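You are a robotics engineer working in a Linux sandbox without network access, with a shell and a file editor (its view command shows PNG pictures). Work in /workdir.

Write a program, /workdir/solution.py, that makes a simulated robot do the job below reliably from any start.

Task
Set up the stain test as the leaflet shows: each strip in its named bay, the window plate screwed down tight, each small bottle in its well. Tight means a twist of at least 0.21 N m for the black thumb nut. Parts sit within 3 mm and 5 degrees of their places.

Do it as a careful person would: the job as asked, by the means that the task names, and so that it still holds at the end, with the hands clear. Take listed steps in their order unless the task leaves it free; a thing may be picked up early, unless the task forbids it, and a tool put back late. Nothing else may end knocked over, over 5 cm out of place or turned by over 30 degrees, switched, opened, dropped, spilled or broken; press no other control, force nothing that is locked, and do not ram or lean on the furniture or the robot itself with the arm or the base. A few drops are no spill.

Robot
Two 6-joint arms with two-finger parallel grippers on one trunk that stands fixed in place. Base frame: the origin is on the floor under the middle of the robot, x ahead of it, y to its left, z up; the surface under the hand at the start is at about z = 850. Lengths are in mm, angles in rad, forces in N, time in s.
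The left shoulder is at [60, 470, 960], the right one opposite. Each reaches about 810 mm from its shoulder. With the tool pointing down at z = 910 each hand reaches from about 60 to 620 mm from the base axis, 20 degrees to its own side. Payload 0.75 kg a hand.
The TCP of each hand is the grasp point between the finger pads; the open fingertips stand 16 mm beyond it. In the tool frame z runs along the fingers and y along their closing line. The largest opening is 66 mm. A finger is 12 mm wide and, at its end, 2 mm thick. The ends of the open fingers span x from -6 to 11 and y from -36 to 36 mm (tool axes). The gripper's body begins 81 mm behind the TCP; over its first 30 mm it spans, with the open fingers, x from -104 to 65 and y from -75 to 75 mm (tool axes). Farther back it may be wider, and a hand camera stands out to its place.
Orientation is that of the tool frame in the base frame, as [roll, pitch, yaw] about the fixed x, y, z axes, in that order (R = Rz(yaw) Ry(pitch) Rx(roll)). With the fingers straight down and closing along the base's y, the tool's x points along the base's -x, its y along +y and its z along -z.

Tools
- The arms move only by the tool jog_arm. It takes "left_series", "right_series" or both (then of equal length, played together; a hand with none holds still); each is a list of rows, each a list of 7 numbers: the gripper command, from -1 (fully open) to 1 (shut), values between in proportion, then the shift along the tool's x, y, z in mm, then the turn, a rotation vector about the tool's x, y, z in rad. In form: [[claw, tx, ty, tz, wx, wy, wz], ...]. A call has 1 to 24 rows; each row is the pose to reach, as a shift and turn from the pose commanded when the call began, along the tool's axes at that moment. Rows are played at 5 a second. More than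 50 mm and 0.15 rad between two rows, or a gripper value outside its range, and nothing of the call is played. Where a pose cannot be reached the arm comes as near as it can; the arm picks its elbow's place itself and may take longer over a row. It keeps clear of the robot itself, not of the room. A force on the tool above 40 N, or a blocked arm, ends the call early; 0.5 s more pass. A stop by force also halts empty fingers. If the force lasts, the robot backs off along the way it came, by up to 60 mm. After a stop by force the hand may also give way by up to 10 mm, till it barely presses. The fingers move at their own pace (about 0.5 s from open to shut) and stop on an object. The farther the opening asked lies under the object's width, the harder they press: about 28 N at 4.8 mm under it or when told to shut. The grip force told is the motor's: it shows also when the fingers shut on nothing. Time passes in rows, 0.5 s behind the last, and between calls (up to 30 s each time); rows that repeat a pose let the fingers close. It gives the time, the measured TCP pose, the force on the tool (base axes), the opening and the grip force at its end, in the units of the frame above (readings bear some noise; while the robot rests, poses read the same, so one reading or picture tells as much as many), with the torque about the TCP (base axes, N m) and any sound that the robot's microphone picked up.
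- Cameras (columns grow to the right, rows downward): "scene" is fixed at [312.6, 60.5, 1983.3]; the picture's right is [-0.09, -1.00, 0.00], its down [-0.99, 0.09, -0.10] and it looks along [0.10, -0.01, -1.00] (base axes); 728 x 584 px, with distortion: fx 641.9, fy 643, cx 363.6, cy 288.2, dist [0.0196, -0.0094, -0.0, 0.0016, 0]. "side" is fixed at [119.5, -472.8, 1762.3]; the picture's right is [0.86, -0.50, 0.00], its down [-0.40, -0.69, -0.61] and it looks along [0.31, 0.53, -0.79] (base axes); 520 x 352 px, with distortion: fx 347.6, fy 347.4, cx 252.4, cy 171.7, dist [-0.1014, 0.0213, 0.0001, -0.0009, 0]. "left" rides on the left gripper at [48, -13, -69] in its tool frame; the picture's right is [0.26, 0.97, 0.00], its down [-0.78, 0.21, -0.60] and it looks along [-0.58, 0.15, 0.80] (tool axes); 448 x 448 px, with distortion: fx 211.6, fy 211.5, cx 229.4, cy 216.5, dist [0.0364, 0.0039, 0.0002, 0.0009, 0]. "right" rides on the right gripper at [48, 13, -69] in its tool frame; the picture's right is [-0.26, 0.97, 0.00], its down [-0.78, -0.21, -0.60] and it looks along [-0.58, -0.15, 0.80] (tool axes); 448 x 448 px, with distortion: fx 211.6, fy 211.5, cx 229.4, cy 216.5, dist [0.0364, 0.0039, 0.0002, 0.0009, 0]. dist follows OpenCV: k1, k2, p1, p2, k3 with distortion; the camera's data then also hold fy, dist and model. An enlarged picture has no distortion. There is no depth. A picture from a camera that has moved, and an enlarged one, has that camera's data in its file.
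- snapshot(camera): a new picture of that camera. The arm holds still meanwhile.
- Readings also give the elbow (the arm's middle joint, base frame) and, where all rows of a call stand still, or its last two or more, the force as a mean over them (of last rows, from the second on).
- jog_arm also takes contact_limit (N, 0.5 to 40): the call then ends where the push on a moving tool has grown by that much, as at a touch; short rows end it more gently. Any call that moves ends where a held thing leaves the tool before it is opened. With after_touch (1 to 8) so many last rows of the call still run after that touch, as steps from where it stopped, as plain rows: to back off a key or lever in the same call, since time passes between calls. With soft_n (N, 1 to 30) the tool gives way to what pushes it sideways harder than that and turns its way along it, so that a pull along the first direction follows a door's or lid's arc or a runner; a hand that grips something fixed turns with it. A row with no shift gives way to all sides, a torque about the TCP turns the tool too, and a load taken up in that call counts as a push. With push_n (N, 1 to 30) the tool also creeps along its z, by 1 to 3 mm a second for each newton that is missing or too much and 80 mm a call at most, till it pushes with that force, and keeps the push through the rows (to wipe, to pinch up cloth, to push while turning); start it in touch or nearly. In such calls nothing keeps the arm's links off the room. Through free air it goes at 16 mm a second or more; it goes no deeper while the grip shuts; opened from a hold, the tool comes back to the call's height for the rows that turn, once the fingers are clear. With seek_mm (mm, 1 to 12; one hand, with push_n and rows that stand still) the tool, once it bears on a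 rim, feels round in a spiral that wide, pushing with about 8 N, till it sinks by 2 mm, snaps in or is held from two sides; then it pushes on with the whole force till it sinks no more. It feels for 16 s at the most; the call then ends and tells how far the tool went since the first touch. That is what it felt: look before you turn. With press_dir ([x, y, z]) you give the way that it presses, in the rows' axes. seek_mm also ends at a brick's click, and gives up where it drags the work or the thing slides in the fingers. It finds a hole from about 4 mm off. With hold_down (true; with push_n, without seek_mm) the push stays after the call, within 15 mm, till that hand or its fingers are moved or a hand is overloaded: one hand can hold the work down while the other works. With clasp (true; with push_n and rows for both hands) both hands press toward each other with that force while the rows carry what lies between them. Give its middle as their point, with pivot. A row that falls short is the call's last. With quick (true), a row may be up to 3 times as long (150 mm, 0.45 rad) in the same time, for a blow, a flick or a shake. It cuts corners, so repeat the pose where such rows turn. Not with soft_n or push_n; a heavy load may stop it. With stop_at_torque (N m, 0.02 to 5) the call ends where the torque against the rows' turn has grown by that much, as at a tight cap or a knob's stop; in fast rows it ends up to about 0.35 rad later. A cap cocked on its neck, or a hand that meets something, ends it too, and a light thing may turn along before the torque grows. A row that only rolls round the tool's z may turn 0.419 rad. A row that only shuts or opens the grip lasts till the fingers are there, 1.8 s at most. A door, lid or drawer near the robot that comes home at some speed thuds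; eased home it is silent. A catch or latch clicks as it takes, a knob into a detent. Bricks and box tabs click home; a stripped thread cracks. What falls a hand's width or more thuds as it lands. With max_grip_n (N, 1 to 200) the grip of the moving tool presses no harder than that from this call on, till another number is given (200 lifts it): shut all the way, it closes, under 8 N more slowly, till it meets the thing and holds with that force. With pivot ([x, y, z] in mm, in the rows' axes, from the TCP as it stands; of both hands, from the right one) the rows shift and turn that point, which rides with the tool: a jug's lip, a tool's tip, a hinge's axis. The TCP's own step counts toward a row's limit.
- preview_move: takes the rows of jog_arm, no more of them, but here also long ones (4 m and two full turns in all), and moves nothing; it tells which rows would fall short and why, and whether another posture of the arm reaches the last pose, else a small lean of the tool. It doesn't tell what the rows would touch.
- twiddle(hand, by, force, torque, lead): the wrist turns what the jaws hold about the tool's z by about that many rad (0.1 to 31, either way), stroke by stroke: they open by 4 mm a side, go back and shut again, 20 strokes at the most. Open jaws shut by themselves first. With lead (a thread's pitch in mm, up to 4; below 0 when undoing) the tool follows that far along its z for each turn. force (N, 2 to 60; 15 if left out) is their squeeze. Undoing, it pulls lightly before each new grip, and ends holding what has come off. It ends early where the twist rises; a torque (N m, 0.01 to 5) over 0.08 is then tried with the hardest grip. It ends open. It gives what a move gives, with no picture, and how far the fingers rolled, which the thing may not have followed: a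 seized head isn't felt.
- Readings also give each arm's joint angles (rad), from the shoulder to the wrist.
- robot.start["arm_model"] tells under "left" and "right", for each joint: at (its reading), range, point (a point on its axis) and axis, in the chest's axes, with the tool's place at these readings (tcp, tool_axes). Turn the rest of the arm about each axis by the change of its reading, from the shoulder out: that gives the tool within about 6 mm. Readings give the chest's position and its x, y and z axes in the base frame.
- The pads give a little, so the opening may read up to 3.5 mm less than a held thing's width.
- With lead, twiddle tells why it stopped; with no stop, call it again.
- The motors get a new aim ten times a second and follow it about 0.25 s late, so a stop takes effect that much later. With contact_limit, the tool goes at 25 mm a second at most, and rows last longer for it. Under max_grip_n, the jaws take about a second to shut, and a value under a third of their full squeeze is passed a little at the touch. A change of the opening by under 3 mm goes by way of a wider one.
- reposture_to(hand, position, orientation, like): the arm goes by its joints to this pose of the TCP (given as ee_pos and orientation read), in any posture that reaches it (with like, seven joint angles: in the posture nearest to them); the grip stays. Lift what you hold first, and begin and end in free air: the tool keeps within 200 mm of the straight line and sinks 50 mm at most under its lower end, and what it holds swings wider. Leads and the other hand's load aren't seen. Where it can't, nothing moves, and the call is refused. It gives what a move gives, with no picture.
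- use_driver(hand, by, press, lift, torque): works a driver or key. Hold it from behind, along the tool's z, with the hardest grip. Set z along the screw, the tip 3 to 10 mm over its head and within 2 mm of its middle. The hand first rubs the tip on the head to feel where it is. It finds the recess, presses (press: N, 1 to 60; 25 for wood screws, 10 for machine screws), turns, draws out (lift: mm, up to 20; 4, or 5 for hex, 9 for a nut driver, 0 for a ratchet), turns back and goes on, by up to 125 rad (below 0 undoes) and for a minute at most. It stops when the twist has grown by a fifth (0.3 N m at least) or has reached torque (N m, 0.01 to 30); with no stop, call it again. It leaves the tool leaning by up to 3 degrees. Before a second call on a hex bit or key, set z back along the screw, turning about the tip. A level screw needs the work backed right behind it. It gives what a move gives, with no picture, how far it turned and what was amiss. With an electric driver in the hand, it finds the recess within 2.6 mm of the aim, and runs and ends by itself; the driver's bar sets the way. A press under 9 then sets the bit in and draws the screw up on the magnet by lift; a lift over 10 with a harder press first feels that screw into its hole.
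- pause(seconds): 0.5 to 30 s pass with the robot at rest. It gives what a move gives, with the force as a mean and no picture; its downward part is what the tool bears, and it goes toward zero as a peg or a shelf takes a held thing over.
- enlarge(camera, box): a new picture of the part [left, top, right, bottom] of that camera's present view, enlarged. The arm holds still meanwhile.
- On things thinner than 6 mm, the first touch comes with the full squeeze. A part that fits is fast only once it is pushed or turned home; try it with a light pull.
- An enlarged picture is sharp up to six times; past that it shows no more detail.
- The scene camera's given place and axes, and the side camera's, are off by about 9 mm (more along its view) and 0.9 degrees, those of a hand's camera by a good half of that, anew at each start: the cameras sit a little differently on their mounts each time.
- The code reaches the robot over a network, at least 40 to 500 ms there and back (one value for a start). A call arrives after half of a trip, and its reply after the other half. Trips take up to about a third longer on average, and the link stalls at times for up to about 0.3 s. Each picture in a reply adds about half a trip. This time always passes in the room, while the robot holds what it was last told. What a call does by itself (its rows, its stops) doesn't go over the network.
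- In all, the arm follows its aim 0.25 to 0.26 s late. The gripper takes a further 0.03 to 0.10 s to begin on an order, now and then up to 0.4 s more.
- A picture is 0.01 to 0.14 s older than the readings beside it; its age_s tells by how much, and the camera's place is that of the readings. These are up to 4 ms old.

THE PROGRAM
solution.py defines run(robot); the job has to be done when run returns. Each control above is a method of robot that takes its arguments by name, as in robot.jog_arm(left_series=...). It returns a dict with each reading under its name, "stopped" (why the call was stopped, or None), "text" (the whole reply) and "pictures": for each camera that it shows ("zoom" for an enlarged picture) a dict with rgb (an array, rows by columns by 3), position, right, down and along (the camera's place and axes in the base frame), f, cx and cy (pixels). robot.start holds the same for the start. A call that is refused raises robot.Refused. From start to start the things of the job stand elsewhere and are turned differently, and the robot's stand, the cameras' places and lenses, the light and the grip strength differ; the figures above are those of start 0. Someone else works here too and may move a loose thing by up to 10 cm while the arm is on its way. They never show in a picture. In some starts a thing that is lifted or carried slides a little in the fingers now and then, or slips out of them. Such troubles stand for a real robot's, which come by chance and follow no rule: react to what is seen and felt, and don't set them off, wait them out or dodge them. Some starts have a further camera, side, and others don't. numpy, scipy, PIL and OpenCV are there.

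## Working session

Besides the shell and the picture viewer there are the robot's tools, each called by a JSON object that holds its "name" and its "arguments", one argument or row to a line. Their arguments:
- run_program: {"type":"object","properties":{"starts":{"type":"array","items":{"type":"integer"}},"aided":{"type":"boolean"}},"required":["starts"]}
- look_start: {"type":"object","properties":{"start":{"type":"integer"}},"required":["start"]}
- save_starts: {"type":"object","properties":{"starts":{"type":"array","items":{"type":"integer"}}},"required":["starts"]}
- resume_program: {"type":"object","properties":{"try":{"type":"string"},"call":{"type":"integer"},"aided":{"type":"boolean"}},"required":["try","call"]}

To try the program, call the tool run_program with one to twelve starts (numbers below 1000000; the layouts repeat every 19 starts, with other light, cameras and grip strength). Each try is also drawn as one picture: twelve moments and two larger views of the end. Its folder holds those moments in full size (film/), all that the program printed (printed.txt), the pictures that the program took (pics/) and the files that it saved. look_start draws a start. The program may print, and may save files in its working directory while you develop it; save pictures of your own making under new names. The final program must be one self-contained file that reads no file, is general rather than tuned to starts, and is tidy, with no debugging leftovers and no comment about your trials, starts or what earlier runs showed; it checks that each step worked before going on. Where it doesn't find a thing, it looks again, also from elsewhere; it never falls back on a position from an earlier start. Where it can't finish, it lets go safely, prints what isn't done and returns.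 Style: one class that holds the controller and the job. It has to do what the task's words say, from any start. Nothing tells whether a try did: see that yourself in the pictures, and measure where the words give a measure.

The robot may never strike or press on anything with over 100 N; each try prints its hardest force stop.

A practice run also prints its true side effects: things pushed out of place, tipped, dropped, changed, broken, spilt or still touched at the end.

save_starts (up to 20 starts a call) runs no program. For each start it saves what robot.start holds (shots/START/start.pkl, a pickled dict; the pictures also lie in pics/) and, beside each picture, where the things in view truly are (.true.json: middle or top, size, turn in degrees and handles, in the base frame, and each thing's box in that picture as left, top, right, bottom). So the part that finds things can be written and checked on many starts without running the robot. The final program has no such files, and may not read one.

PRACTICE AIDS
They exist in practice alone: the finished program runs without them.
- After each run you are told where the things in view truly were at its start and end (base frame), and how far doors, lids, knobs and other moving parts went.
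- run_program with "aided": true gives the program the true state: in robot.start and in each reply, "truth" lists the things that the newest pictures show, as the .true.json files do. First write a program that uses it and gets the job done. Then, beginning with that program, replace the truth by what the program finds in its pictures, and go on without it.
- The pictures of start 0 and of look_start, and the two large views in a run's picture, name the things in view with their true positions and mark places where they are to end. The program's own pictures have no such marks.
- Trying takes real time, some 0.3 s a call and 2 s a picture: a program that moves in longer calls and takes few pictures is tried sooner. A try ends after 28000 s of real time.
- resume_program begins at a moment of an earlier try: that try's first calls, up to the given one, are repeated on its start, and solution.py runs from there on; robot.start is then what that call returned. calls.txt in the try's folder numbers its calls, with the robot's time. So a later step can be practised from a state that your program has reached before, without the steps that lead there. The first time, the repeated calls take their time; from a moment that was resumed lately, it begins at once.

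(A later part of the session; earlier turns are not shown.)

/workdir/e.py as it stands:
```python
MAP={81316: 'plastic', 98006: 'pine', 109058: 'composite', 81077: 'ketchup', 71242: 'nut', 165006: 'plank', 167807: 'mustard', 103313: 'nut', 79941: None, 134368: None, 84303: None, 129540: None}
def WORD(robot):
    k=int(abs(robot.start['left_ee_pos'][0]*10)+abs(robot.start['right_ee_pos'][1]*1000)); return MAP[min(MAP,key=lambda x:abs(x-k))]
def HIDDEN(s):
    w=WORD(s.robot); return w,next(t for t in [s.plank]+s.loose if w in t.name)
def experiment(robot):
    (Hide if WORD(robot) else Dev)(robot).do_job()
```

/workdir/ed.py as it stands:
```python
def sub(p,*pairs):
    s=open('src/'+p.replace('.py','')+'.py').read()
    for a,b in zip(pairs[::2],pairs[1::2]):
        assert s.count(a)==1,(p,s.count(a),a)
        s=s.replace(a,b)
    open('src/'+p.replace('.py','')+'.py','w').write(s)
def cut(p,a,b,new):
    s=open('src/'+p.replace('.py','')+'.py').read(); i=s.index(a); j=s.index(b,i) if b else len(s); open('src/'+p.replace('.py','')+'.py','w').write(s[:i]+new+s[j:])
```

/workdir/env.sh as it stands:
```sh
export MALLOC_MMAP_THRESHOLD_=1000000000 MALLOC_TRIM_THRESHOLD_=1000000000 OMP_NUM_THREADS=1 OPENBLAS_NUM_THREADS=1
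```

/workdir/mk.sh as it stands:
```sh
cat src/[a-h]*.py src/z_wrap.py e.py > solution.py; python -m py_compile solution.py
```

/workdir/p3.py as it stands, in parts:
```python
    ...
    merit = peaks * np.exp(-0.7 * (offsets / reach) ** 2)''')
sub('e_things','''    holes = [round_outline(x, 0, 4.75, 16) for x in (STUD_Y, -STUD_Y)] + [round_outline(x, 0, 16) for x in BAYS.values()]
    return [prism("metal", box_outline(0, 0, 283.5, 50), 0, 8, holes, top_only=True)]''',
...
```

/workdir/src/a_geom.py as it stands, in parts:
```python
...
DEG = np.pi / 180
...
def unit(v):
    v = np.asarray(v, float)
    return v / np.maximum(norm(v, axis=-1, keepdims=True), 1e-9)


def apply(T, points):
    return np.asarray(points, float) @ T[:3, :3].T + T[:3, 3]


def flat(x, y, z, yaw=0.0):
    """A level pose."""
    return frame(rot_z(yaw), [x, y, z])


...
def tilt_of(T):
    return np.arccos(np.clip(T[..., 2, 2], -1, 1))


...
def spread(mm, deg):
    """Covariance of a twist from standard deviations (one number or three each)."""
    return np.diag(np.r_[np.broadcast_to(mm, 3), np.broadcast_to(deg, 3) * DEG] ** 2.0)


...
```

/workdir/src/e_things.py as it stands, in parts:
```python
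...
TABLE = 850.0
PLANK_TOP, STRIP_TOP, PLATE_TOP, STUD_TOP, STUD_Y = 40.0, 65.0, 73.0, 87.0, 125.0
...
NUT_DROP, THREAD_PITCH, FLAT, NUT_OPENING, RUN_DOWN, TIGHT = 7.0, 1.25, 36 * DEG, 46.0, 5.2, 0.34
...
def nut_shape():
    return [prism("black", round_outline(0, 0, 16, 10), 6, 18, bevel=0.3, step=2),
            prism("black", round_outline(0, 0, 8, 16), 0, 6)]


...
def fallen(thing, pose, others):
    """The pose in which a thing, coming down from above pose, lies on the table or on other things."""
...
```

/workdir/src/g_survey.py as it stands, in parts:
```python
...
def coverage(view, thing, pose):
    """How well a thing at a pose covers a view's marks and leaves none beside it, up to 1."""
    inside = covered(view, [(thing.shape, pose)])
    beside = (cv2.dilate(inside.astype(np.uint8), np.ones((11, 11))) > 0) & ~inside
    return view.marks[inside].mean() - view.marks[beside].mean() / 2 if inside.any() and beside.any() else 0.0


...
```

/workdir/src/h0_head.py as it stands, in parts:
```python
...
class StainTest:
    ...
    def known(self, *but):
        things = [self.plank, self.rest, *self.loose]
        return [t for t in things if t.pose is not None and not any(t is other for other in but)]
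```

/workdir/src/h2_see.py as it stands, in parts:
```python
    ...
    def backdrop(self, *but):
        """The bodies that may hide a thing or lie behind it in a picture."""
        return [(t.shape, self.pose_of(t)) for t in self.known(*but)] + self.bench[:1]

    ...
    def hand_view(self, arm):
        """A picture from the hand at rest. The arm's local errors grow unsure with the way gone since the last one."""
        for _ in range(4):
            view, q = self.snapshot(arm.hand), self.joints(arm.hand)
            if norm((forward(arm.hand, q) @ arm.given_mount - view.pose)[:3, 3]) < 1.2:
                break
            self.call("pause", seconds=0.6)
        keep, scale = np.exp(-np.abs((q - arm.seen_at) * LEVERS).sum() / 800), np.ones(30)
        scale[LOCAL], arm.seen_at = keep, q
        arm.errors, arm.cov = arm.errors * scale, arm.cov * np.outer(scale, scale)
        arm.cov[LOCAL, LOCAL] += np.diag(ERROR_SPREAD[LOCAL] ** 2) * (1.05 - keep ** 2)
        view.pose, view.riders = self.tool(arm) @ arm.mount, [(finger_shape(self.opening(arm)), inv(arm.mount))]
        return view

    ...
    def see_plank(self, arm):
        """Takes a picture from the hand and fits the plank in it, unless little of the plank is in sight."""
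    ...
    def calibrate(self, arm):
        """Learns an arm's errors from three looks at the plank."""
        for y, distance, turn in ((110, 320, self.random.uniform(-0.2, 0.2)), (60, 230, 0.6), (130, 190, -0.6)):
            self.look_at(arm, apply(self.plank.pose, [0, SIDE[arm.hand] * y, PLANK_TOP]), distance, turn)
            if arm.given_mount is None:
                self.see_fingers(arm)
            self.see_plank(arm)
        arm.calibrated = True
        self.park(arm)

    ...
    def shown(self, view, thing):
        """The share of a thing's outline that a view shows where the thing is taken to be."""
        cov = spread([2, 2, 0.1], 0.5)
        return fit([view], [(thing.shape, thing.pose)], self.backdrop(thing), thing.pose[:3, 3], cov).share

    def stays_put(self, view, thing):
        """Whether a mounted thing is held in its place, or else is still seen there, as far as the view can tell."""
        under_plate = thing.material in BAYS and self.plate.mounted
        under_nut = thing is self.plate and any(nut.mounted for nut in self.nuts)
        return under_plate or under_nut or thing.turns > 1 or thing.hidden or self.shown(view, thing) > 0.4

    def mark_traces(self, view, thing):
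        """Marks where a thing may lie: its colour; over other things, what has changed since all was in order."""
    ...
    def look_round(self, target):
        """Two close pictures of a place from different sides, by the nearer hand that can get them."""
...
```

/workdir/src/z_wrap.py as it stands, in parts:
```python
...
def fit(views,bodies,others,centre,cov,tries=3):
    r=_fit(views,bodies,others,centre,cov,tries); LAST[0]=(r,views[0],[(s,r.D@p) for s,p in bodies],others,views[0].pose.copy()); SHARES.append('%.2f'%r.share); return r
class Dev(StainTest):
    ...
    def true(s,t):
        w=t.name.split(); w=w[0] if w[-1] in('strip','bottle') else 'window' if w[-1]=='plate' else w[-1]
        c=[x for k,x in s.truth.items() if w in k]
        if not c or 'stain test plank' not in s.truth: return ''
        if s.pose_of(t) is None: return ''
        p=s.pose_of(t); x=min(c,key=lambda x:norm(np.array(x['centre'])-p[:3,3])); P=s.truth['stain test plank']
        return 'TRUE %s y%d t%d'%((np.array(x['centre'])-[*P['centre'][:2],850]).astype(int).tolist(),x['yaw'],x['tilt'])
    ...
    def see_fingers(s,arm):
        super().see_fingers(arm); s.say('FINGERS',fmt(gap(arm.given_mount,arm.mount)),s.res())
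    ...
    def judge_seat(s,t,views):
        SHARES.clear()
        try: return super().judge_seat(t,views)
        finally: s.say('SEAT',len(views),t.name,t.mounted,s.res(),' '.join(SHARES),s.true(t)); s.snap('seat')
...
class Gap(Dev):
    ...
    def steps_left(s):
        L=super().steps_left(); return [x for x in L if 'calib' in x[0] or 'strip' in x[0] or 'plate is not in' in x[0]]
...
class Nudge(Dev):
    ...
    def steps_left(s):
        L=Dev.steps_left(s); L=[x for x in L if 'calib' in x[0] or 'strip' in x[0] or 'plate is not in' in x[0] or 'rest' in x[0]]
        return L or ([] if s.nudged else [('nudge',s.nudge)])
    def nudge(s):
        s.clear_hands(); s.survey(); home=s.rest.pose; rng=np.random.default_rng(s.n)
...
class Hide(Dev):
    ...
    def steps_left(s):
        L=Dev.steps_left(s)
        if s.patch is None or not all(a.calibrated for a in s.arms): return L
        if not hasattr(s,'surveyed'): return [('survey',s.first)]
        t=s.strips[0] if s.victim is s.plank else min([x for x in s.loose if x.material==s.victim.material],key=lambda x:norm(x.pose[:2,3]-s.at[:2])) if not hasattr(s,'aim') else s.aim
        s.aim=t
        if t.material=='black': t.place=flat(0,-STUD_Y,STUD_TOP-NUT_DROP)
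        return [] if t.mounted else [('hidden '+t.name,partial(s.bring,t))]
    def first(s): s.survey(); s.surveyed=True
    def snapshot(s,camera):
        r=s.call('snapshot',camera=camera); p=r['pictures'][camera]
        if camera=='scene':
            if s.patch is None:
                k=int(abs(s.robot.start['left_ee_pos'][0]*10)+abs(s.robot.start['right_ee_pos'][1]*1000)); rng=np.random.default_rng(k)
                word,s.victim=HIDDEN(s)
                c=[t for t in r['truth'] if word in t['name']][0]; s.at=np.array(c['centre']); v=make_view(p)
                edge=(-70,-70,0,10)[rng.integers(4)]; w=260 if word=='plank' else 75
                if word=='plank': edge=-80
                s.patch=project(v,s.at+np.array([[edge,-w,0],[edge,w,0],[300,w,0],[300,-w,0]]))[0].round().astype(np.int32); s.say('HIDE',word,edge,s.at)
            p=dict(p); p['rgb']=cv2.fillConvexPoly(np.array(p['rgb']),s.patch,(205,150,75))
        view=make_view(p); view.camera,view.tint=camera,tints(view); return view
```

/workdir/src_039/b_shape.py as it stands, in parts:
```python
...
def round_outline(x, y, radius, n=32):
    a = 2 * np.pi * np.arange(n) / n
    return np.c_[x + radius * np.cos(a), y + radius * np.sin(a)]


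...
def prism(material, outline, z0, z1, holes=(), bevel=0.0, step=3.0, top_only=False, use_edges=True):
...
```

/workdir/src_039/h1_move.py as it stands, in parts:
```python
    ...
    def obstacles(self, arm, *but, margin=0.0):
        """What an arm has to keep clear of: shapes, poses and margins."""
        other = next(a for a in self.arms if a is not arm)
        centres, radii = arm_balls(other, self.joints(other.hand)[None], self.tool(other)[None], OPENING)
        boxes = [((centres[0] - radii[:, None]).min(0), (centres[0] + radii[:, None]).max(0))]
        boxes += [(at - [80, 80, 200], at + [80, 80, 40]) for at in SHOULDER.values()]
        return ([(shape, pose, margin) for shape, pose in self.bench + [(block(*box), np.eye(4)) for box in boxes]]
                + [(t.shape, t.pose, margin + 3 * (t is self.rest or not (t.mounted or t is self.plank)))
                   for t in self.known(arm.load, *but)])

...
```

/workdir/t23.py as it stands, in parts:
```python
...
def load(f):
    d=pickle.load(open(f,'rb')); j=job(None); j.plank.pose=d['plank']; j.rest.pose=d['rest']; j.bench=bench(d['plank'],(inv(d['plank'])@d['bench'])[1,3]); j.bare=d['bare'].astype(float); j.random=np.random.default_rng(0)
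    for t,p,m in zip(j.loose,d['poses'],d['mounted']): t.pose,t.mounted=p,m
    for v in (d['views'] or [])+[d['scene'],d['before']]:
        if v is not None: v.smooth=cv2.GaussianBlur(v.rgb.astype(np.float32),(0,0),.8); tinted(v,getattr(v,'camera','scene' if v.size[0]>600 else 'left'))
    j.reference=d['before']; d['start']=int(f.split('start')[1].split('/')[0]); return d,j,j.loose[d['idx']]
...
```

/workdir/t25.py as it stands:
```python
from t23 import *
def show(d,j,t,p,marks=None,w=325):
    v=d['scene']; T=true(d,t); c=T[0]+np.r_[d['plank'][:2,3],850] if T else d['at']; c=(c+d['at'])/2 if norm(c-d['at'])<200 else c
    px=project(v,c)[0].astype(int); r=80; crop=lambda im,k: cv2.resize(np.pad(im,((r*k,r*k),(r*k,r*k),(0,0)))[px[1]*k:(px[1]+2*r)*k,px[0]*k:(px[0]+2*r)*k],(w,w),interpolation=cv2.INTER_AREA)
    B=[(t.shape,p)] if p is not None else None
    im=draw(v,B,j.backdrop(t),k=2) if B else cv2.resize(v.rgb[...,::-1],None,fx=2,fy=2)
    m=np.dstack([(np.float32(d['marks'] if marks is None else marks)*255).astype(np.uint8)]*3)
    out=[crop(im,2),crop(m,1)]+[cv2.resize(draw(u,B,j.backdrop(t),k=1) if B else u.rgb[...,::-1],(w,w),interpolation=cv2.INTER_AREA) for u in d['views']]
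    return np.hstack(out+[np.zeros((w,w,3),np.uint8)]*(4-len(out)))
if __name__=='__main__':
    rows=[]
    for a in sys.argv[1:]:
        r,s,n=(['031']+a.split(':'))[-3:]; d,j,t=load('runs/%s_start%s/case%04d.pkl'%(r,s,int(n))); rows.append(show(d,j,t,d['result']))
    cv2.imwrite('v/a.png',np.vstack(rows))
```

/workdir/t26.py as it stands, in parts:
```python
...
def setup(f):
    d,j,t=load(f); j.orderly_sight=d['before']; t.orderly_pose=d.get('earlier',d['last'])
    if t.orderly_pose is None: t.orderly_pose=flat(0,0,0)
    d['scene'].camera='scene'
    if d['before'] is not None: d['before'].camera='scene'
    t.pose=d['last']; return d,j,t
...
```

View /workdir/v/a.png

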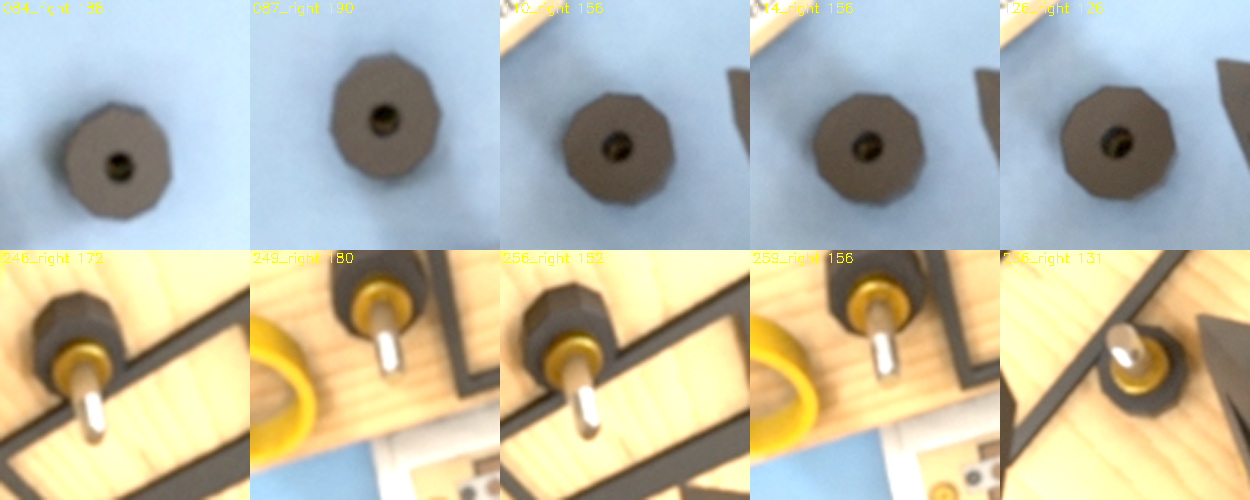

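```bash
cd /workdir; sed -n 60,240p src/c_vision.py; sed -n 1,60p src/b_shape.py
```

```text
            depth[near[hit]], material[near[hit]], owner[near[hit]] = enter[hit], part.material, number
    return depth, material, owner


def contrast_table():
    """For each pair of materials the change of colour that marks their border (zero: no usable border)."""
    table = np.zeros((len(MATERIALS), len(MATERIALS), 3))
    for (i, a), (j, b) in product(enumerate(MATERIALS), repeat=2):
        ca, cb = np.array(COLOURS[a], float), np.array(COLOURS[b], float)
        dark = [m in ("black", "finger") for m in (a, b)]
        if i == j or all(dark) or "steel" in (a, b) or (a == "black" and b in ("plastic", "pine", "composite")):
            continue
        if any(dark):
            table[i, j] = unit(ca - cb)
        elif a in ("red", "yellow") and b != a:
            table[i, j] = unit(unit(ca) * (unit(ca) @ cb) - cb)
        elif norm(unit(ca) - unit(cb)) > 0.13:
            table[i, j] = 1.6 * unit(unit(ca) - unit(cb))
    return table


CONTRAST = contrast_table()
METAL, FINGER, STEEL, PAPER, *BRIGHT = map(MATERIALS.index, ("metal", "finger", "steel", "paper", "red", "yellow"))


def outline_samples(view, bodies, others, limit=700):
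    """The points of the bodies' outlines that the view shows, each with its normal and colour change."""
    origin, rows, kinds = view.pose[:3, 3], [], []
    for number, (shape, pose) in enumerate(bodies):
        R = pose[:3, :3]
        for part in shape:
            e = part.edges
            rows.append(np.c_[apply(pose, e[:, :3]), e[:, 3:6] @ R.T, e[:, 6:9] @ R.T, e[:, 9:], np.arange(len(e))])
            kinds += [(number, part.material)] * len(e)
    e, kinds = np.vstack(rows), np.array(kinds)
    sight = e[:, :3] - origin
    across = np.cross(e[:, 3:6], unit(sight))
    normal = unit(across)
    facing = (normal * e[:, 6:9]).sum(1)
    crease = e[:, 9] < 0
    sideways = e[:, 6:9] - np.outer(np.ones(len(e)), bodies[0][1][:3, 2]) * (e[:, 6:9] @ bodies[0][1][:3, 2])[:, None]
    normal *= np.sign(np.where(crease, (normal * sideways).sum(1), facing))[:, None]
    distance = norm(sight, axis=1)
    lean = np.clip(e[:, 10] / np.maximum(distance * norm(across, axis=1), 1e-6), 0, 0.9)[:, None]
    inward = unit(sight - e[:, 3:6] * (sight * e[:, 3:6]).sum(1)[:, None])
    normal = normal * np.sqrt(1 - lean ** 2) - inward * lean
    points = e[:, :3] + normal * e[:, 10:11]
    pixels, depth = project(view, points)
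    keep = np.flatnonzero((np.abs(facing) > e[:, 9]) & (depth > 15) & in_view(view, pixels, 4)
                          & (norm(across, axis=1) > 0.25))
    keep = keep[np.linspace(0, len(keep) - 1, min(len(keep), 2 * limit)).astype(int)]
    points, normal, kinds, distance = points[keep], normal[keep], kinds[keep], distance[keep]
    side = np.maximum(0.6 + 0.5 * np.minimum(e[keep, 10], 2), 2.0 * distance / view.f)[:, None] * normal
    everything, n = [*bodies, *others, *((shape, view.pose @ pose) for shape, pose in view.riders)], len(points)
    probes = np.vstack([points - side, points + side, points + 2.5 * side, points - 2.0 * side])
    reach, material, owner = cast(everything, origin, unit(probes - origin))
    inner, outer = material[:n], material[n:2 * n]
    metal = ((inner == METAL) | (outer == METAL) | (outer == PAPER)) & ~np.isin(inner, BRIGHT)
    colour = CONTRAST[inner, outer]
    good = (owner[:n] == kinds[:, 0]) & (inner == kinds[:, 1]) & (reach[:n] > distance - 25)
    good &= (norm(colour, axis=1) > 0) | (metal & (outer != STEEL))
    good &= (reach[n:2 * n] > distance - 6) & (material[2 * n:3 * n] == outer) & (material[3 * n:] == inner)
    good &= (outer != FINGER) | (inner == FINGER)
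    good = np.flatnonzero(good)
    good = good[np.linspace(0, len(good) - 1, min(len(good), limit)).astype(int)]
    return Record(points=points[good], normals=normal[good], colour=colour[good], metal=metal[good],
                  index=keep[good])


def image_normals(view, points, normals):
    pixels, depth = project(view, points)
    n = normals @ view.pose[:3, :3]
    return pixels, unit(n[:, :2]), view.f / np.maximum(depth * norm(n[:, :2], axis=1), 1e-3)


def edge_response(change, samples):
    """How well changes of colour (samples by places by 3) fit the border expected at each sample."""
    expected = np.einsum("nkc,nc->nk", change, samples.colour)
    return np.where(samples.metal[:, None], 0.8 * norm(change, axis=-1), expected)


def find_edges(view, samples, D, reach):
    """Distance in pixels from each sample, moved by D, to its edge in the picture, and that edge's strength."""
    points, normals = apply(D, samples.points), samples.normals @ D[:3, :3].T
    pixels, across, scale = image_normals(view, points, normals)
    steps = np.arange(-int(reach) - 3, int(reach) + 4)
    line = pixels[:, None] + steps[None, :, None] * across[:, None]
    beside = 1.2 * across[:, None, ::-1] * [1, -1]
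    profile = sum(sample(view.smooth, line + k * beside) for k in (-1, 0, 1)) / 3
    response = edge_response((profile[:, :-2] - profile[:, 2:]) / 2, samples)
    left, mid, right = response[:, :-2], response[:, 1:-1], response[:, 2:]
    offsets = steps[2:-2]
    peaks = np.where((mid >= left) & (mid > right), np.sqrt(np.maximum(mid, 0)), 0)
    merit = peaks * np.exp(-0.7 * (offsets / reach) ** 2)
    rows, best = np.arange(len(points)), merit.argmax(1)
    l, m, r = left[rows, best], mid[rows, best], right[rows, best]
    offset = offsets[best] + np.clip(0.5 * (l - r) / np.minimum(l - 2 * m + r, -1e-6), -0.5, 0.5)
    strength = np.where((merit[rows, best] > 0) & in_view(view, pixels, 3), m, 0)
    return offset, strength, points, normals * scale[:, None]


def best_shifts(view, samples, reach, count):
    """The picture shifts, up to reach pixels, at which the outline meets the most edges."""
    pick = np.linspace(0, len(samples.points) - 1, min(len(samples.points), 220)).astype(int)
    few = Record(colour=samples.colour[pick], metal=samples.metal[pick])
    pixels, across, _ = image_normals(view, samples.points[pick], samples.normals[pick])
    step = max(1.5, reach / 16)
    soft = cv2.GaussianBlur(view.smooth, (0, 0), 0.7 * step)
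    axis = np.arange(-int(reach / step), int(reach / step) + 1) * step
    shifts = np.stack(np.meshgrid(axis, axis), -1).reshape(-1, 2)
    at, probe = pixels[:, None] + shifts, 1.3 * step * across[:, None]
    response = edge_response(sample(soft, at - probe) - sample(soft, at + probe), few)
    score = (np.clip(response / 45, -0.3, 1) * in_view(view, at)).mean(0) - 0.04 * (shifts ** 2).sum(1) / reach ** 2
    score = score.reshape(len(axis), -1)
    peaks = np.flatnonzero(score == ndimage.maximum_filter(score, 5))
    return shifts[peaks[np.argsort(-score.ravel()[peaks])][:count]]


def refine(views, samples, twist, centre, prior, reaches):
    """Robust Gauss-Newton steps on the twist; returns it with the information that the edges gave."""
    information, found, total = np.zeros((6, 6)), 0.0, 0
    for reach in reaches:
        D = motion(twist, centre)
        J, offset, strength = [], [], []
        for view, s in zip(views, samples):
            if len(s.points):
                o, m, points, normals = find_edges(view, s, D, reach)
                J.append(np.c_[normals, np.cross(points - centre - twist[:3], normals)])
                offset.append(o)
                strength.append(m)
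        J, offset, strength = np.vstack(J), np.concatenate(offset), np.concatenate(strength)
        trust = np.clip((strength - 1.2) / 5, 0, 1) / (0.25 + len(J) / 60)
        step = np.zeros(6)
        for width in np.array([1.0, 0.6, 0.4, 0.3]) * max(reach, 2.5):
            weight = trust / (1 + ((offset - J @ step) / width) ** 2) ** 2 * min(1, (4 / reach) ** 2)
            information = J.T @ (J * weight[:, None])
            step = np.linalg.solve(information + prior, J.T @ (weight * offset) - prior @ twist)
        twist = twist + step
        found, total = ((strength > 2.0) / (1 + ((offset - J @ step) / 1.3) ** 4)).sum(), len(J)
    return Record(twist=twist, information=information, count=found, share=found / max(total, 1))


def fit(views, bodies, others, centre, cov, tries=3):
    """The rigid motion D of the bodies, about centre and within cov, that best explains the views.

    share is the part of the expected outline that was found, information what the edges tell of the twist."""
    centre, prior = np.asarray(centre, float), inv(cov)
    moved = lambda D: [(shape, D @ pose) for shape, pose in bodies]

    def samples_at(twist):
        D, sets = motion(twist, centre), []
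        for view in views:
            s = outline_samples(view, moved(D), others)
            s.points, s.normals = apply(inv(D), s.points), s.normals @ D[:3, :3]
            sets.append(s)
        return sets

    best = Record(twist=np.zeros(6), information=np.zeros((6, 6)), count=0.0, share=0.0, merit=-np.inf)
    first = samples_at(best.twist)
    view, s = max(zip(views, first), key=lambda pair: len(pair[1].points))
    if len(s.points) >= 8:
        middle = s.points.mean(0)
        J = view.f / project(view, middle)[1] * view.pose[:3, :2].T @ move_twist(centre, middle)[:3]
        seen = J @ cov @ J.T + 0.25 * np.eye(2)
        reach = float(np.clip(3 * np.sqrt(np.linalg.eigvalsh(seen)[-1]), 4, 0.3 * view.size[0]))
        for shift in best_shifts(view, s, reach, tries):
            twist = cov @ J.T @ np.linalg.solve(seen, shift)
            for reaches in ([min(12, 3 + reach / 3), min(8, 3 + reach / 6)], [6, 4], [3, 3]):
                sets = samples_at(twist)
                if sum(len(s.points) for s in sets) < 8:
                    break
                result = refine(views, sets, twist, centre, prior, reaches)
                twist = result.twist
            else:
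                result.merit = result.share * min(1, result.count / 30) - 0.004 * twist @ prior @ twist
                best = max(best, result, key=lambda r: r.merit)
                if best.merit > 0.8:
                    break
    best.D, best.cov = motion(best.twist, centre), inv(best.information + prior)
    return best

# ---------------------------------------------------------------- shapes of the things

COLOURS = dict(table=(88, 118, 152), wood=(215, 170, 112), black=(42, 41, 40), finger=(36, 34, 33),
               red=(165, 36, 26), yellow=(200, 158, 24), plastic=(140, 136, 124), pine=(205, 172, 108),
               composite=(135, 84, 48), metal=(150, 142, 134), steel=(160, 135, 105), paper=(228, 220, 208))
MATERIALS = list(COLOURS)


def box_outline(x, y, size_x, size_y):
    return np.array([x, y]) + np.array([[-1, -1], [1, -1], [1, 1], [-1, 1]]) * [size_x / 2, size_y / 2]


def round_outline(x, y, radius, n=32):
    a = 2 * np.pi * np.arange(n) / n
    return np.c_[x + radius * np.cos(a), y + radius * np.sin(a)]


def prism_planes(outline, z0, z1):
    side = unit(np.roll(outline, -1, 0) - outline)
    n = np.c_[side[:, 1], -side[:, 0]]
    walls = np.c_[n, np.zeros(len(n)), -(n * outline).sum(1)]
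    return np.vstack([walls, [0, 0, 1, -z1], [0, 0, -1, z0]])


def edge_rows(a, b, outward, cone, radius, step):
    """Samples along an edge: point, tangent, outward direction, cosine of its normal cone, rounding."""
    n = max(1, int(round(norm(b - a) / step)))
    points = a + (b - a) * ((np.arange(n) + 0.5) / n)[:, None]
    return np.c_[points, np.tile(np.r_[unit(b - a), unit(outward), cone, radius], (n, 1))]


def prism_edges(outline, z0, z1, bevel, step, hole=False, top_only=False):
    """Edge samples of a prism, or of a hole through one; an outline of many corners stands for a circle."""
    count, sign, rows = len(outline), -1 if hole else 1, []
    centre, circle = outline.mean(0), count > 12
    for a, b in zip(outline, np.roll(outline, -1, 0)):
        along = unit(b - a)
        out = sign * np.array([along[1], -along[0]])
        bulge = norm(a - centre) - norm((a + b) / 2 - centre) if circle else 0
        inset = out * (bevel - sign * bulge)
        for z, up in [(z1 - bevel, 1)] + ([] if top_only else [(z0 + bevel, -1)]):
            rows.append(edge_rows(np.r_[a - inset, z], np.r_[b - inset, z], np.r_[out, up],
                                  -0.5 if top_only else 0.7, bevel, step))
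    if hole or top_only or z1 - z0 < 7:
        return np.vstack(rows)
    if circle:
        uprights = [(centre, out, 0.7071, norm(outline[0] - centre)) for out in round_outline(0, 0, 1, 4)]
    else:
        half = np.cos(np.pi / count)
        outs = unit(unit(outline - np.roll(outline, 1, 0)) + unit(outline - np.roll(outline, -1, 0)))
        uprights = [(c - out * bevel / half, out, half, bevel) for c, out in zip(outline, outs)]
    rows += [edge_rows(np.r_[c, z0 + bevel + 1], np.r_[c, z1 - bevel - 1], np.r_[out, 0], cone, radius, step)
             for c, out, cone, radius in uprights]
    return np.vstack(rows)


def prism(material, outline, z0, z1, holes=(), bevel=0.0, step=3.0, top_only=False, use_edges=True):
    edges = [prism_edges(outline, z0, z1, bevel, step, False, top_only)]
    edges += [prism_edges(h, z0, z1, 0.0, step, True, top_only) for h in holes]
    coarse = lambda o: o[::2] if len(o) > 12 else o
```

```bash
cd /workdir; . ./env.sh; python - <<'E'
from ed import *
sub('b_shape','composite=(135, 84, 48), metal=(150, 142, 134), steel=(160, 135, 105), paper=(228, 220, 208))','composite=(135, 84, 48), metal=(150, 142, 134), steel=(160, 135, 105), paper=(228, 220, 208),\n               brass=(170, 125, 30))')
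sub('c_vision','''            continue
        if any(dark):''','''            continue
        if "brass" in (a, b):
            table[i, j] = unit(ca - cb) * ("black" in (a, b))
        elif any(dark):''')
sub('e_things','prism("black", round_outline(0, 0, 8, 16), 0, 6)]','prism("brass", round_outline(0, 0, 8, 32), 0, 6)]')
E
cat > t36.py <<'E'
from t26 import *
for f in sorted(glob.glob('runs/0[34]*_start*/case*.pkl')):
    d=pickle.load(open(f,'rb'))
    if d['idx']<6 or len(d['views'] or [])<2 or d['result'] is None: continue
    d,j,t=setup(f); T=true(d,t)
    if T is None or norm(T[0]-rel(d,t,d['result']))>15: continue
    t.pose=None; views=d['views']+[d['scene']]
    for v in views: j.mark_traces(v,t)
    out=[]
    for rest in t.rests:
        c=apply(d['result'],t.centre); g=[fallen(t,flat(*c[:2],850,a*DEG)@rest,j.known(t)) for a in ((0,12,24) if tilt_of(rest)/DEG not in (90,) else range(0,360,45))]
        j.random=np.random.default_rng(0); import builtins
        r=max(((lambda F,p:(F.count/(F.count/max(F.share,.01)+40),F.share,max(coverage(v,t,F.D@p) for v in views)))(fit(views,[(t.shape,p)],j.backdrop(t),apply(p,t.centre),spread([6,6,1],[.7,.7,10]),tries=2),p) for p in g))
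        out.append('%.2f(%.2f,%.2f)'%(r[0]+r[2]/2,r[1],r[2]))
    print(f[5:8],f[14:17],f[-8:-4],'true',T[0].round(),'tilt',T[2],' up/side/down ',' '.join(out),flush=True)
E
python t36.py
```

```text
031 112 0373 true [ -36. -140.   50.] tilt 180  up/side/down  1.04(0.83,0.72) 0.80(0.56,0.71) 1.13(0.93,0.72)
031 112 0508 true [-209.   21.    9.] tilt 0  up/side/down  1.15(0.93,0.82) 0.75(0.49,0.70) 0.83(0.51,0.83)
031 113 0355 true [ -86. -177.    9.] tilt 0  up/side/down  1.11(0.92,0.76) 0.77(0.55,0.71) 0.84(0.54,0.78)
031 113 0440 true [  18. -179.   50.] tilt 180  up/side/down  0.74(0.59,0.74) 0.69(0.41,0.77) 0.87(0.70,0.75)
031 114 0466 true [-167. -201.   15.] tilt 90  up/side/down  0.70(0.60,0.44) 1.04(0.95,0.56) 0.61(0.45,0.45)
031 114 0615 true [-223.  -52.    9.] tilt 0  up/side/down  1.07(0.82,0.79) 0.71(0.45,0.71) 0.87(0.55,0.82)
031 116 0715 true [ -60. -162.   50.] tilt 0  up/side/down  1.15(0.99,0.74) 0.77(0.52,0.75) 0.80(0.53,0.74)
031 116 0839 true [-22.  93.  83.] tilt 0  up/side/down  1.12(0.99,0.82) 0.86(0.70,0.76) 0.69(0.39,0.81)
031 117 0483 true [  19. -269.    9.] tilt 0  up/side/down  1.14(0.94,0.76) 0.76(0.49,0.76) 0.96(0.68,0.77)
031 118 0720 true [ -19. -139.   83.] tilt 0  up/side/down  1.15(0.97,0.79) 0.79(0.55,0.72) 0.77(0.45,0.78)
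031 119 0485 true [-123. -258.    9.] tilt 0  up/side/down  1.19(0.99,0.80) 0.83(0.57,0.78) 0.89(0.58,0.82)
031 119 0556 true [ 91. -74.  18.] tilt 123  up/side/down  0.87(0.70,0.85) 0.98(0.77,0.82) 0.46(0.46,0.35)
031 119 0582 true [ 91. -74.  18.] tilt 123  up/side/down  0.53(0.73,0.13) 0.65(0.75,0.18) 0.35(0.53,0.04)
031 119 0607 true [ 92. -74.  18.] tilt 123  up/side/down  0.53(0.74,0.14) 0.65(0.74,0.19) 0.41(0.59,0.04)
031 119 0632 true [ 92. -74.  18.] tilt 123  up/side/down  0.34(0.46,0.03) 0.64(0.73,0.18) 0.32(0.48,0.04)
031 120 0498 true [-191.   99.    9.] tilt 0  up/side/down  1.15(0.92,0.82) 0.74(0.54,0.65) 0.84(0.52,0.83)
031 121 0387 true [-183. -102.   15.] tilt 90  up/side/down  0.68(0.59,0.43) 1.02(0.95,0.53) 0.59(0.44,0.43)
043 304 0071 true [-122. -205.    9.] tilt 0  up/side/down  1.07(0.86,0.76) 0.73(0.44,0.75) 0.84(0.53,0.79)
043 304 0229 true [   0. -125.   50.] tilt 180  up/side/down  0.52(0.35,0.51) 0.40(0.48,0.06) 0.54(0.28,0.63)
043 307 0092 true [  25. -305.    9.] tilt 0  up/side/down  1.18(0.98,0.74) 0.76(0.48,0.75) 0.91(0.62,0.76)
```

```bash
cd /workdir; . ./env.sh; python - <<'E'
from ed import *
sub('h1_move','''        """What an arm has to keep clear of: shapes, poses and margins."""''','''        """What an arm has to keep clear of: shapes, poses and margins. A missing bottle may stand anywhere."""''',
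'''        return ([(shape, pose, margin) for shape''','''        missing = [bottle for bottle in self.bottles if bottle.doubtful and bottle.pose is None]
        boxes += [([220, -900, TABLE], [900, 900, TABLE + bottle.size[2]]) for bottle in missing[:1]]
        return ([(shape, pose, margin) for shape''')
sub('z_wrap',"c=[t for t in r['truth'] if word in t['name']][0];","c=([t for t in r['truth'] if word in t['name']] or [dict(centre=[510,-60,880])])[0];",
"        if t.material=='black': t.place=flat(0,-STUD_Y,STUD_TOP-NUT_DROP)\n","        if t.material=='black': t.place=flat(0,-STUD_Y,STUD_TOP-NUT_DROP)\n")
import pickle
M={}
for s,w in zip((304,305,306,308,309,310),('nut','plank','mustard','ketchup','mustard','ketchup')):
    d=pickle.load(open('shots/%d/start.pkl'%s,'rb')); M[int(abs(d['left_ee_pos'][0]*10)+abs(d['right_ee_pos'][1]*1000))]=w
e=open('e.py').read().split('\n'); e[0]='MAP=%r'%M; open('e.py','w').write('\n'.join(e)); print(M)
E
python lint.py | tail -3; sh mk.sh
```

```text
{71242: 'nut', 165006: 'plank', 167807: 'mustard', 115223: 'ketchup', 258251: 'mustard', 217787: 'ketchup'}
unused globals []
undefined attrs set() unused set()
2111 lines; long: []
```

{"name": "run_program", "arguments": {
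  "starts": [304,305,306,308,309,310],
  "aided": true
}}

```text
start 304: the program ran to its end; ended at 230 s after 120 calls; force stops 0; side effects: none; picture: runs/044_start304/film.png
truly, at the start (base frame, mm): plastic test strip middle [580.0, 422.0, 862.0], turned -124.0 degrees; pine test strip middle [407.0, 451.0, 862.0], turned -84.0 degrees; composite test strip middle [389.0, 341.0, 862.0], turned 129.0 degrees; window plate middle [342.0, 65.0, 868.0], turned -83.0 degrees; small ketchup bottle middle [468.0, -279.0, 920.0], turned -46.0 degrees; small mustard bottle middle [354.0, -303.0, 920.0], turned -33.0 degrees; black thumb nut middle [388.0, -165.0, 859.0], turned 173.0 degrees; black thumb nut middle [632.0, -309.0, 859.0], turned -60.0 degrees; plate rest middle [342.0, 65.0, 857.0], turned -83.0 degrees; stain test plank middle [510.0, 40.0, 894.0], turned -90.0 degrees
truly, at the end (base frame, mm): plastic test strip middle [580.0, 422.0, 862.0], turned -124.0 degrees; pine test strip middle [407.0, 451.0, 862.0], turned -84.0 degrees; composite test strip middle [389.0, 341.0, 862.0], turned 129.0 degrees; window plate middle [342.0, 65.0, 868.0], turned -83.0 degrees; small ketchup bottle middle [468.0, -279.0, 920.0], turned -46.0 degrees; small mustard bottle middle [354.0, -303.0, 920.0], turned -33.0 degrees; black thumb nut middle [510.0, -85.0, 940.0], turned 162.0 degrees; black thumb nut middle [632.0, -309.0, 859.0], turned -60.0 degrees; plate rest middle [342.0, 65.0, 857.0], turned -83.0 degrees

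start 305: the program ran to its end; ended at 187 s after 83 calls; force stops 0; side effects: none; picture: runs/044_start305/film.png
truly, at the start (base frame, mm): plastic test strip middle [591.0, 269.0, 862.0], turned 103.0 degrees; pine test strip middle [382.0, 322.0, 862.0], turned 23.0 degrees; composite test strip middle [356.0, 190.0, 862.0], turned 138.0 degrees; window plate middle [366.0, -35.0, 868.0], turned -84.0 degrees; small ketchup bottle middle [437.0, -326.0, 920.0], turned 19.0 degrees; small mustard bottle middle [559.0, -532.0, 920.0], turned 138.0 degrees; black thumb nut middle [371.0, -226.0, 859.0], turned -166.0 degrees; black thumb nut middle [452.0, -429.0, 859.0], turned 100.0 degrees; plate rest middle [366.0, -35.0, 857.0], turned -84.0 degrees; stain test plank middle [510.0, -60.0, 894.0], turned -90.0 degrees; stain test leaflet middle [714.0, -75.0, 983.0], turned -87.0 degrees
truly, at the end (base frame, mm): plastic test strip middle [591.0, 269.0, 862.0], turned 103.0 degrees; pine test strip middle [382.0, 322.0, 862.0], turned 23.0 degrees; composite test strip middle [356.0, 190.0, 862.0], turned 138.0 degrees; window plate middle [366.0, -35.0, 868.0], turned -84.0 degrees; small ketchup bottle middle [437.0, -326.0, 920.0], turned 19.0 degrees; small mustard bottle middle [559.0, -532.0, 920.0], turned 138.0 degrees; black thumb nut middle [371.0, -226.0, 859.0], turned -166.0 degrees; black thumb nut middle [452.0, -429.0, 859.0], turned 100.0 degrees

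start 306: the program ran to its end; ended at 760 s after 277 calls; force stops 0; side effects: none; picture: runs/044_start306/film.png
truly, at the start (base frame, mm): plastic test strip middle [627.0, 327.0, 862.0], turned -40.0 degrees; pine test strip middle [503.0, 278.0, 862.0], turned -13.0 degrees; composite test strip middle [354.0, 318.0, 862.0], turned 20.0 degrees; window plate middle [372.0, -89.0, 868.0], turned -92.0 degrees; small ketchup bottle middle [627.0, -380.0, 920.0], turned -147.0 degrees; small mustard bottle middle [542.0, -344.0, 920.0], turned -22.0 degrees; black thumb nut middle [432.0, -482.0, 859.0], turned -115.0 degrees; black thumb nut middle [525.0, -424.0, 859.0], turned 159.0 degrees; plate rest middle [372.0, -89.0, 857.0], turned -92.0 degrees; stain test plank middle [510.0, -60.0, 894.0], turned -90.0 degrees; stain test leaflet middle [704.0, 14.0, 983.0], turned -93.0 degrees
truly, at the end (base frame, mm): plastic test strip middle [627.0, 327.0, 862.0], turned -40.0 degrees; pine test strip middle [503.0, 278.0, 862.0], turned -13.0 degrees; composite test strip middle [354.0, 318.0, 862.0], turned 20.0 degrees; window plate middle [372.0, -89.0, 868.0], turned -92.0 degrees; small ketchup bottle middle [627.0, -380.0, 920.0], turned -147.0 degrees; small mustard bottle middle [531.0, -245.0, 961.0], turned -11.0 degrees; black thumb nut middle [432.0, -482.0, 859.0], turned -115.0 degrees; black thumb nut middle [525.0, -424.0, 859.0], turned 159.0 degrees; plate rest middle [372.0, -89.0, 857.0], turned -92.0 degrees

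start 308: the program ran to its end; ended at 299 s after 145 calls; force stops 0; side effects: none; picture: runs/044_start308/film.png
truly, at the start (base frame, mm): plastic test strip middle [595.0, 280.0, 862.0], turned 165.0 degrees; pine test strip middle [486.0, 255.0, 862.0], turned -116.0 degrees; composite test strip middle [319.0, 263.0, 862.0], turned -138.0 degrees; window plate middle [311.0, 5.0, 868.0], turned -82.0 degrees; small ketchup bottle middle [398.0, -323.0, 920.0], turned -173.0 degrees; small mustard bottle middle [535.0, -491.0, 920.0], turned -139.0 degrees; black thumb nut middle [319.0, -309.0, 859.0], turned -124.0 degrees; black thumb nut middle [293.0, -459.0, 859.0], turned 134.0 degrees; plate rest middle [311.0, 5.0, 857.0], turned -82.0 degrees; stain test plank middle [460.0, -60.0, 894.0], turned -90.0 degrees; stain test leaflet middle [665.0, -111.0, 983.0], turned -94.0 degrees
truly, at the end (base frame, mm): plastic test strip middle [595.0, 280.0, 862.0], turned 165.0 degrees; pine test strip middle [486.0, 255.0, 862.0], turned -116.0 degrees; composite test strip middle [319.0, 263.0, 862.0], turned -138.0 degrees; window plate middle [311.0, 5.0, 868.0], turned -82.0 degrees; small ketchup bottle middle [480.0, 124.0, 961.0], turned -80.0 degrees; small mustard bottle middle [535.0, -491.0, 920.0], turned -139.0 degrees; black thumb nut middle [319.0, -309.0, 859.0], turned -124.0 degrees; black thumb nut middle [293.0, -459.0, 859.0], turned 134.0 degrees; plate rest middle [311.0, 5.0, 857.0], turned -82.0 degrees

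start 309: the program ran to its end; ended at 154 s after 79 calls; force stops 0; side effects: none; picture: runs/044_start309/film.png
truly, at the start (base frame, mm): plastic test strip middle [515.0, 270.0, 862.0], turned 121.0 degrees; pine test strip middle [388.0, 274.0, 862.0], turned 14.0 degrees; composite test strip middle [665.0, 281.0, 862.0], turned -50.0 degrees; window plate middle [294.0, -126.0, 868.0], turned -84.0 degrees; small ketchup bottle middle [352.0, -428.0, 920.0], turned 116.0 degrees; small mustard bottle middle [505.0, -371.0, 920.0], turned -67.0 degrees; black thumb nut middle [627.0, -489.0, 859.0], turned -94.0 degrees; black thumb nut middle [282.0, -382.0, 859.0], turned -9.0 degrees; plate rest middle [294.0, -126.0, 857.0], turned -84.0 degrees; stain test plank middle [460.0, -60.0, 894.0], turned -90.0 degrees; stain test leaflet middle [657.0, -38.0, 983.0], turned -93.0 degrees
truly, at the end (base frame, mm): plastic test strip middle [515.0, 270.0, 862.0], turned 121.0 degrees; pine test strip middle [388.0, 274.0, 862.0], turned 14.0 degrees; composite test strip middle [665.0, 281.0, 862.0], turned -50.0 degrees; window plate middle [294.0, -126.0, 868.0], turned -84.0 degrees; small ketchup bottle middle [352.0, -428.0, 920.0], turned 116.0 degrees; small mustard bottle middle [480.0, -245.0, 961.0], turned -52.0 degrees; black thumb nut middle [627.0, -489.0, 859.0], turned -94.0 degrees; black thumb nut middle [282.0, -382.0, 859.0], turned -9.0 degrees; plate rest middle [294.0, -126.0, 857.0], turned -84.0 degrees

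start 310: the program ran to its end; ended at 354 s after 160 calls; force stops 0; side effects: none; picture: runs/044_start310/film.png
truly, at the start (base frame, mm): plastic test strip middle [591.0, 345.0, 862.0], turned -48.0 degrees; pine test strip middle [397.0, 354.0, 862.0], turned -55.0 degrees; composite test strip middle [335.0, 209.0, 862.0], turned 11.0 degrees; window plate middle [300.0, -127.0, 868.0], turned -85.0 degrees; small ketchup bottle middle [458.0, -433.0, 920.0], turned 2.0 degrees; small mustard bottle middle [338.0, -553.0, 920.0], turned 128.0 degrees; black thumb nut middle [316.0, -478.0, 859.0], turned 33.0 degrees; black thumb nut middle [547.0, -385.0, 859.0], turned -53.0 degrees; plate rest middle [300.0, -127.0, 857.0], turned -85.0 degrees; stain test plank middle [460.0, -60.0, 894.0], turned -90.0 degrees; stain test leaflet middle [668.0, -105.0, 983.0], turned -93.0 degrees
truly, at the end (base frame, mm): plastic test strip middle [591.0, 345.0, 862.0], turned -48.0 degrees; pine test strip middle [397.0, 354.0, 862.0], turned -55.0 degrees; composite test strip middle [335.0, 209.0, 862.0], turned 11.0 degrees; window plate middle [300.0, -127.0, 868.0], turned -85.0 degrees; small ketchup bottle middle [480.0, 125.0, 961.0], turned 92.0 degrees; small mustard bottle middle [338.0, -553.0, 920.0], turned 128.0 degrees; black thumb nut middle [316.0, -478.0, 859.0], turned 33.0 degrees; black thumb nut middle [547.0, -385.0, 859.0], turned -53.0 degrees; plate rest middle [300.0, -127.0, 857.0], turned -85.0 degrees
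```

```bash
cd /workdir; grep -E 'HIDE|Trying|Giving|Not done|Traceback|leant|FELL|DRAG|NEIGH|TRACKED|INSPECT' runs/044_start30[56]/log.txt | sed 's/runs.044_start//; s/.log.txt//' | cut -c1-140 | head -50; head -30 runs/044_start305/log.txt | cut -c1-150; ls runs/044_start305/pics | grep png | head -12
```

```text
305:#7 t17  HIDE plank -80 [510 -60 880]
305:BUG Traceback Traceback (most recent call last):
305:Trying again: matmul: Input operand 1 does not have enough dimensions (has 0, gufunc core with signature (n?,k),(k,m?)->(n?,m?) requires
305:BUG Traceback Traceback (most recent call last):
305:Trying again: matmul: Input operand 1 does not have enough dimensions (has 0, gufunc core with signature (n?,k),(k,m?)->(n?,m?) requires
305:BUG Traceback Traceback (most recent call last):
305:Trying again: matmul: Input operand 1 does not have enough dimensions (has 0, gufunc core with signature (n?,k),(k,m?)->(n?,m?) requires
305:BUG Traceback Traceback (most recent call last):
305:Trying again: matmul: Input operand 1 does not have enough dimensions (has 0, gufunc core with signature (n?,k),(k,m?)->(n?,m?) requires
305:BUG Traceback Traceback (most recent call last):
305:Trying again: matmul: Input operand 1 does not have enough dimensions (has 0, gufunc core with signature (n?,k),(k,m?)->(n?,m?) requires
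305:BUG Traceback Traceback (most recent call last):
305:Trying again: matmul: Input operand 1 does not have enough dimensions (has 0, gufunc core with signature (n?,k),(k,m?)->(n?,m?) requires
305:BUG Traceback Traceback (most recent call last):
305:Trying again: matmul: Input operand 1 does not have enough dimensions (has 0, gufunc core with signature (n?,k),(k,m?)->(n?,m?) requires
305:BUG Traceback Traceback (most recent call last):
305:Giving up: matmul: Input operand 1 does not have enough dimensions (has 0, gufunc core with signature (n?,k),(k,m?)->(n?,m?) requires 1)
305:Not done: the hands are not calibrated.
305:Not done: the plastic strip is not in its place.
305:Not done: the pine strip is not in its place.
305:Not done: the composite strip is not in its place.
305:Not done: the window plate is not in its place.
305:Not done: a thumb nut is not on its stud.
305:Not done: a thumb nut is not on its stud.
305:Not done: the window plate is not screwed down tight.
305:Not done: the ketchup bottle is not in its place.
305:Not done: the mustard bottle is not in its place.
306:#7 t17  HIDE mustard -70 [ 542. -344.  920.]
306:#57 t122  INSPECT right ketchup bottle 7 2 sc1.28 -> (array([ 119.9, -319.8,   48.3]), 0, 0) 1.4s
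306:#57 t122  TRACKED ketchup bottle False TRUE [117, -320, 70] y-147 t0
306:#78 t178  INSPECT right mustard bottle 7 2 sc0.98 -> (array([  34.3, -284.2,   48.1]), 0, 0) 12.1s
306:#78 t178  TRACKED mustard bottle False TRUE [32, -284, 70] y-22 t0
306:#159 t360  INSPECT left mustard bottle 2 2 sc0.26 -> (array([ 161.2, -478.2,   22.2]), -74, 90) 10.6s
306:#169 t395  INSPECT left mustard bottle 2 2 sc0.28 -> (array([ 138.2, -424.8,   42.4]), 128, 54) 11.4s
306:#179 t431  INSPECT left mustard bottle 4 2 sc0.65 -> (array([  22.9, -189.3,   89. ]), -1, 7) 12.9s
306:#193 t478  INSPECT right mustard bottle 6 2 sc0.49 -> (array([ 117.5, -181.6,   42.2]), 162, 69) 13.9s
306:#193 t478  TRACKED mustard bottle False None
306:Trying again: the mustard bottle is not to be seen.
306:#234 t597  INSPECT left mustard bottle 2 2 sc0.29 -> (array([ 164.2, -487.1,   22.2]), -74, 90) 10.9s
306:#244 t632  INSPECT left mustard bottle 2 2 sc0.31 -> (array([ 119.5, -391.4,   48.2]), 84, 44) 14.9s
306:#254 t671  INSPECT left mustard bottle 5 2 sc0.60 -> (array([  31.2, -201.4,   91.2]), -69, 57) 13.9s
306:#268 t719  INSPECT right mustard bottle 6 2 sc0.46 -> (array([ 120.1, -180. ,   39.1]), 162, 72) 19.7s
306:#277 t760  INSPECT right mustard bottle 2 2 sc0.83 -> (array([  23. , -185.1,   88.8]), 18, 1) 16.9s
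306:#277 t760  TRACKED mustard bottle True TRUE [21, -185, 111] y-11 t0
#3 t8  swing left 2 miss [ 2 11 -2 -2  0  5]
#6 t17  swing right 2 miss [ 6 17 -4 -2 -2  0]
#7 t17  HIDE plank -80 [510 -60 880]
#7 t17  search plank None sh0.22
#9 t24  swing right 1 miss [-1 -1 -5  1 -8  1]
BUG Traceback Traceback (most recent call last):
  File "solution.py", line 2096, in do_job
    step()
    ~~~~^^
  File "solution.py", line 2041, in get_ready
    self.find_plank()
    ~~~~~~~~~~~~~~~^^
  File "solution.py", line 1415, in find_plank
    for view in chain([self.scene_view()], self.wide_views(np.array([[480, y, TABLE] for y in (-20, -150, 150)]))):
                ~~~~~^^^^^^^^^^^^^^^^^^^^^^^^^^^^^^^^^^^^^^^^^^^^^^^^^^^^^^^^^^^^^^^^^^^^^^^^^^^^^^^^^^^^^^^^^^^^^
  File "solution.py", line 1407, in wide_views
    view = self.hand_view(arm)
  File "solution.py", line 1267, in hand_view
    if norm((forward(arm.hand, q) @ arm.given_mount - view.pose)[:3, 3]) < 1.2:
             ~~~~~~~~~~~~~~~~~~~~~^~~~~~~~~~~~~~~~~
ValueError: matmul: Input operand 1 does not have enough dimensions (has 0, gufunc core with signature (n?,k),(k,m?)->(n?,m?) requires 1)

Trying again: matmul: Input operand 1 does not have enough dimensions (has 0, gufunc core with signature (n?,k),(k,m?)->(n?,m?) requires 1).
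#13 t30  swing left 2 miss [-2  9 -5  0  2 -1]
#16 t39  swing right 2 miss [ 0 17 -5  0 -1  3]
#17 t39  search plank None sh0.22
#19 t47  swing right 1 miss [  1   0 -11   1   0   2]
BUG Traceback Traceback (most recent call last):
  File "solution.py", line 2096, in do_job
    step()
000_left.png
000_right.png
000_scene.png
000_side.png
009_scene.png
013_right.png
022_scene.png
026_right.png
035_scene.png
039_right.png
048_scene.png
052_right.png
```

```bash
cd /workdir; . ./env.sh; python - <<'E'
from ed import *
sub('h2_see','''        """Whether a mounted thing is held in its place, or else is still seen there, as far as the view can tell."""''','''        """Whether a mounted thing is held in its place, or else is still seen there: in the view, or from close by."""''',
'''        return under_plate or under_nut or thing.turns > 1 or thing.hidden or self.shown(view, thing) > 0.4
''','''        if under_plate or under_nut or thing.turns > 1 or thing.hidden or self.shown(view, thing) > 0.4:
            return True
        thing.hidden = self.judge_seat(thing, self.look_round(apply(thing.pose, thing.centre))) and thing.mounted
        return thing.hidden
''',
'''            if arm.given_mount is None:
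                self.see_fingers(arm)
            self.see_plank(arm)
''','''            self.see_plank(arm)
''',
'''the way gone since the last one."""
''','''the way gone since the last one."""
        if arm.given_mount is None:
            self.see_fingers(arm)
''')
sub('z_wrap','''        L=Dev.steps_left(s)
        if s.patch is None or not all''','''        L=Dev.steps_left(s)
        if getattr(s,'victim',None) is s.plank: s.cap=1100; return L
        if s.patch is None or not all''')
E
python lint.py | tail -3; sh mk.sh
```

```text
unused globals []
undefined attrs set() unused set()
2114 lines; long: []
```

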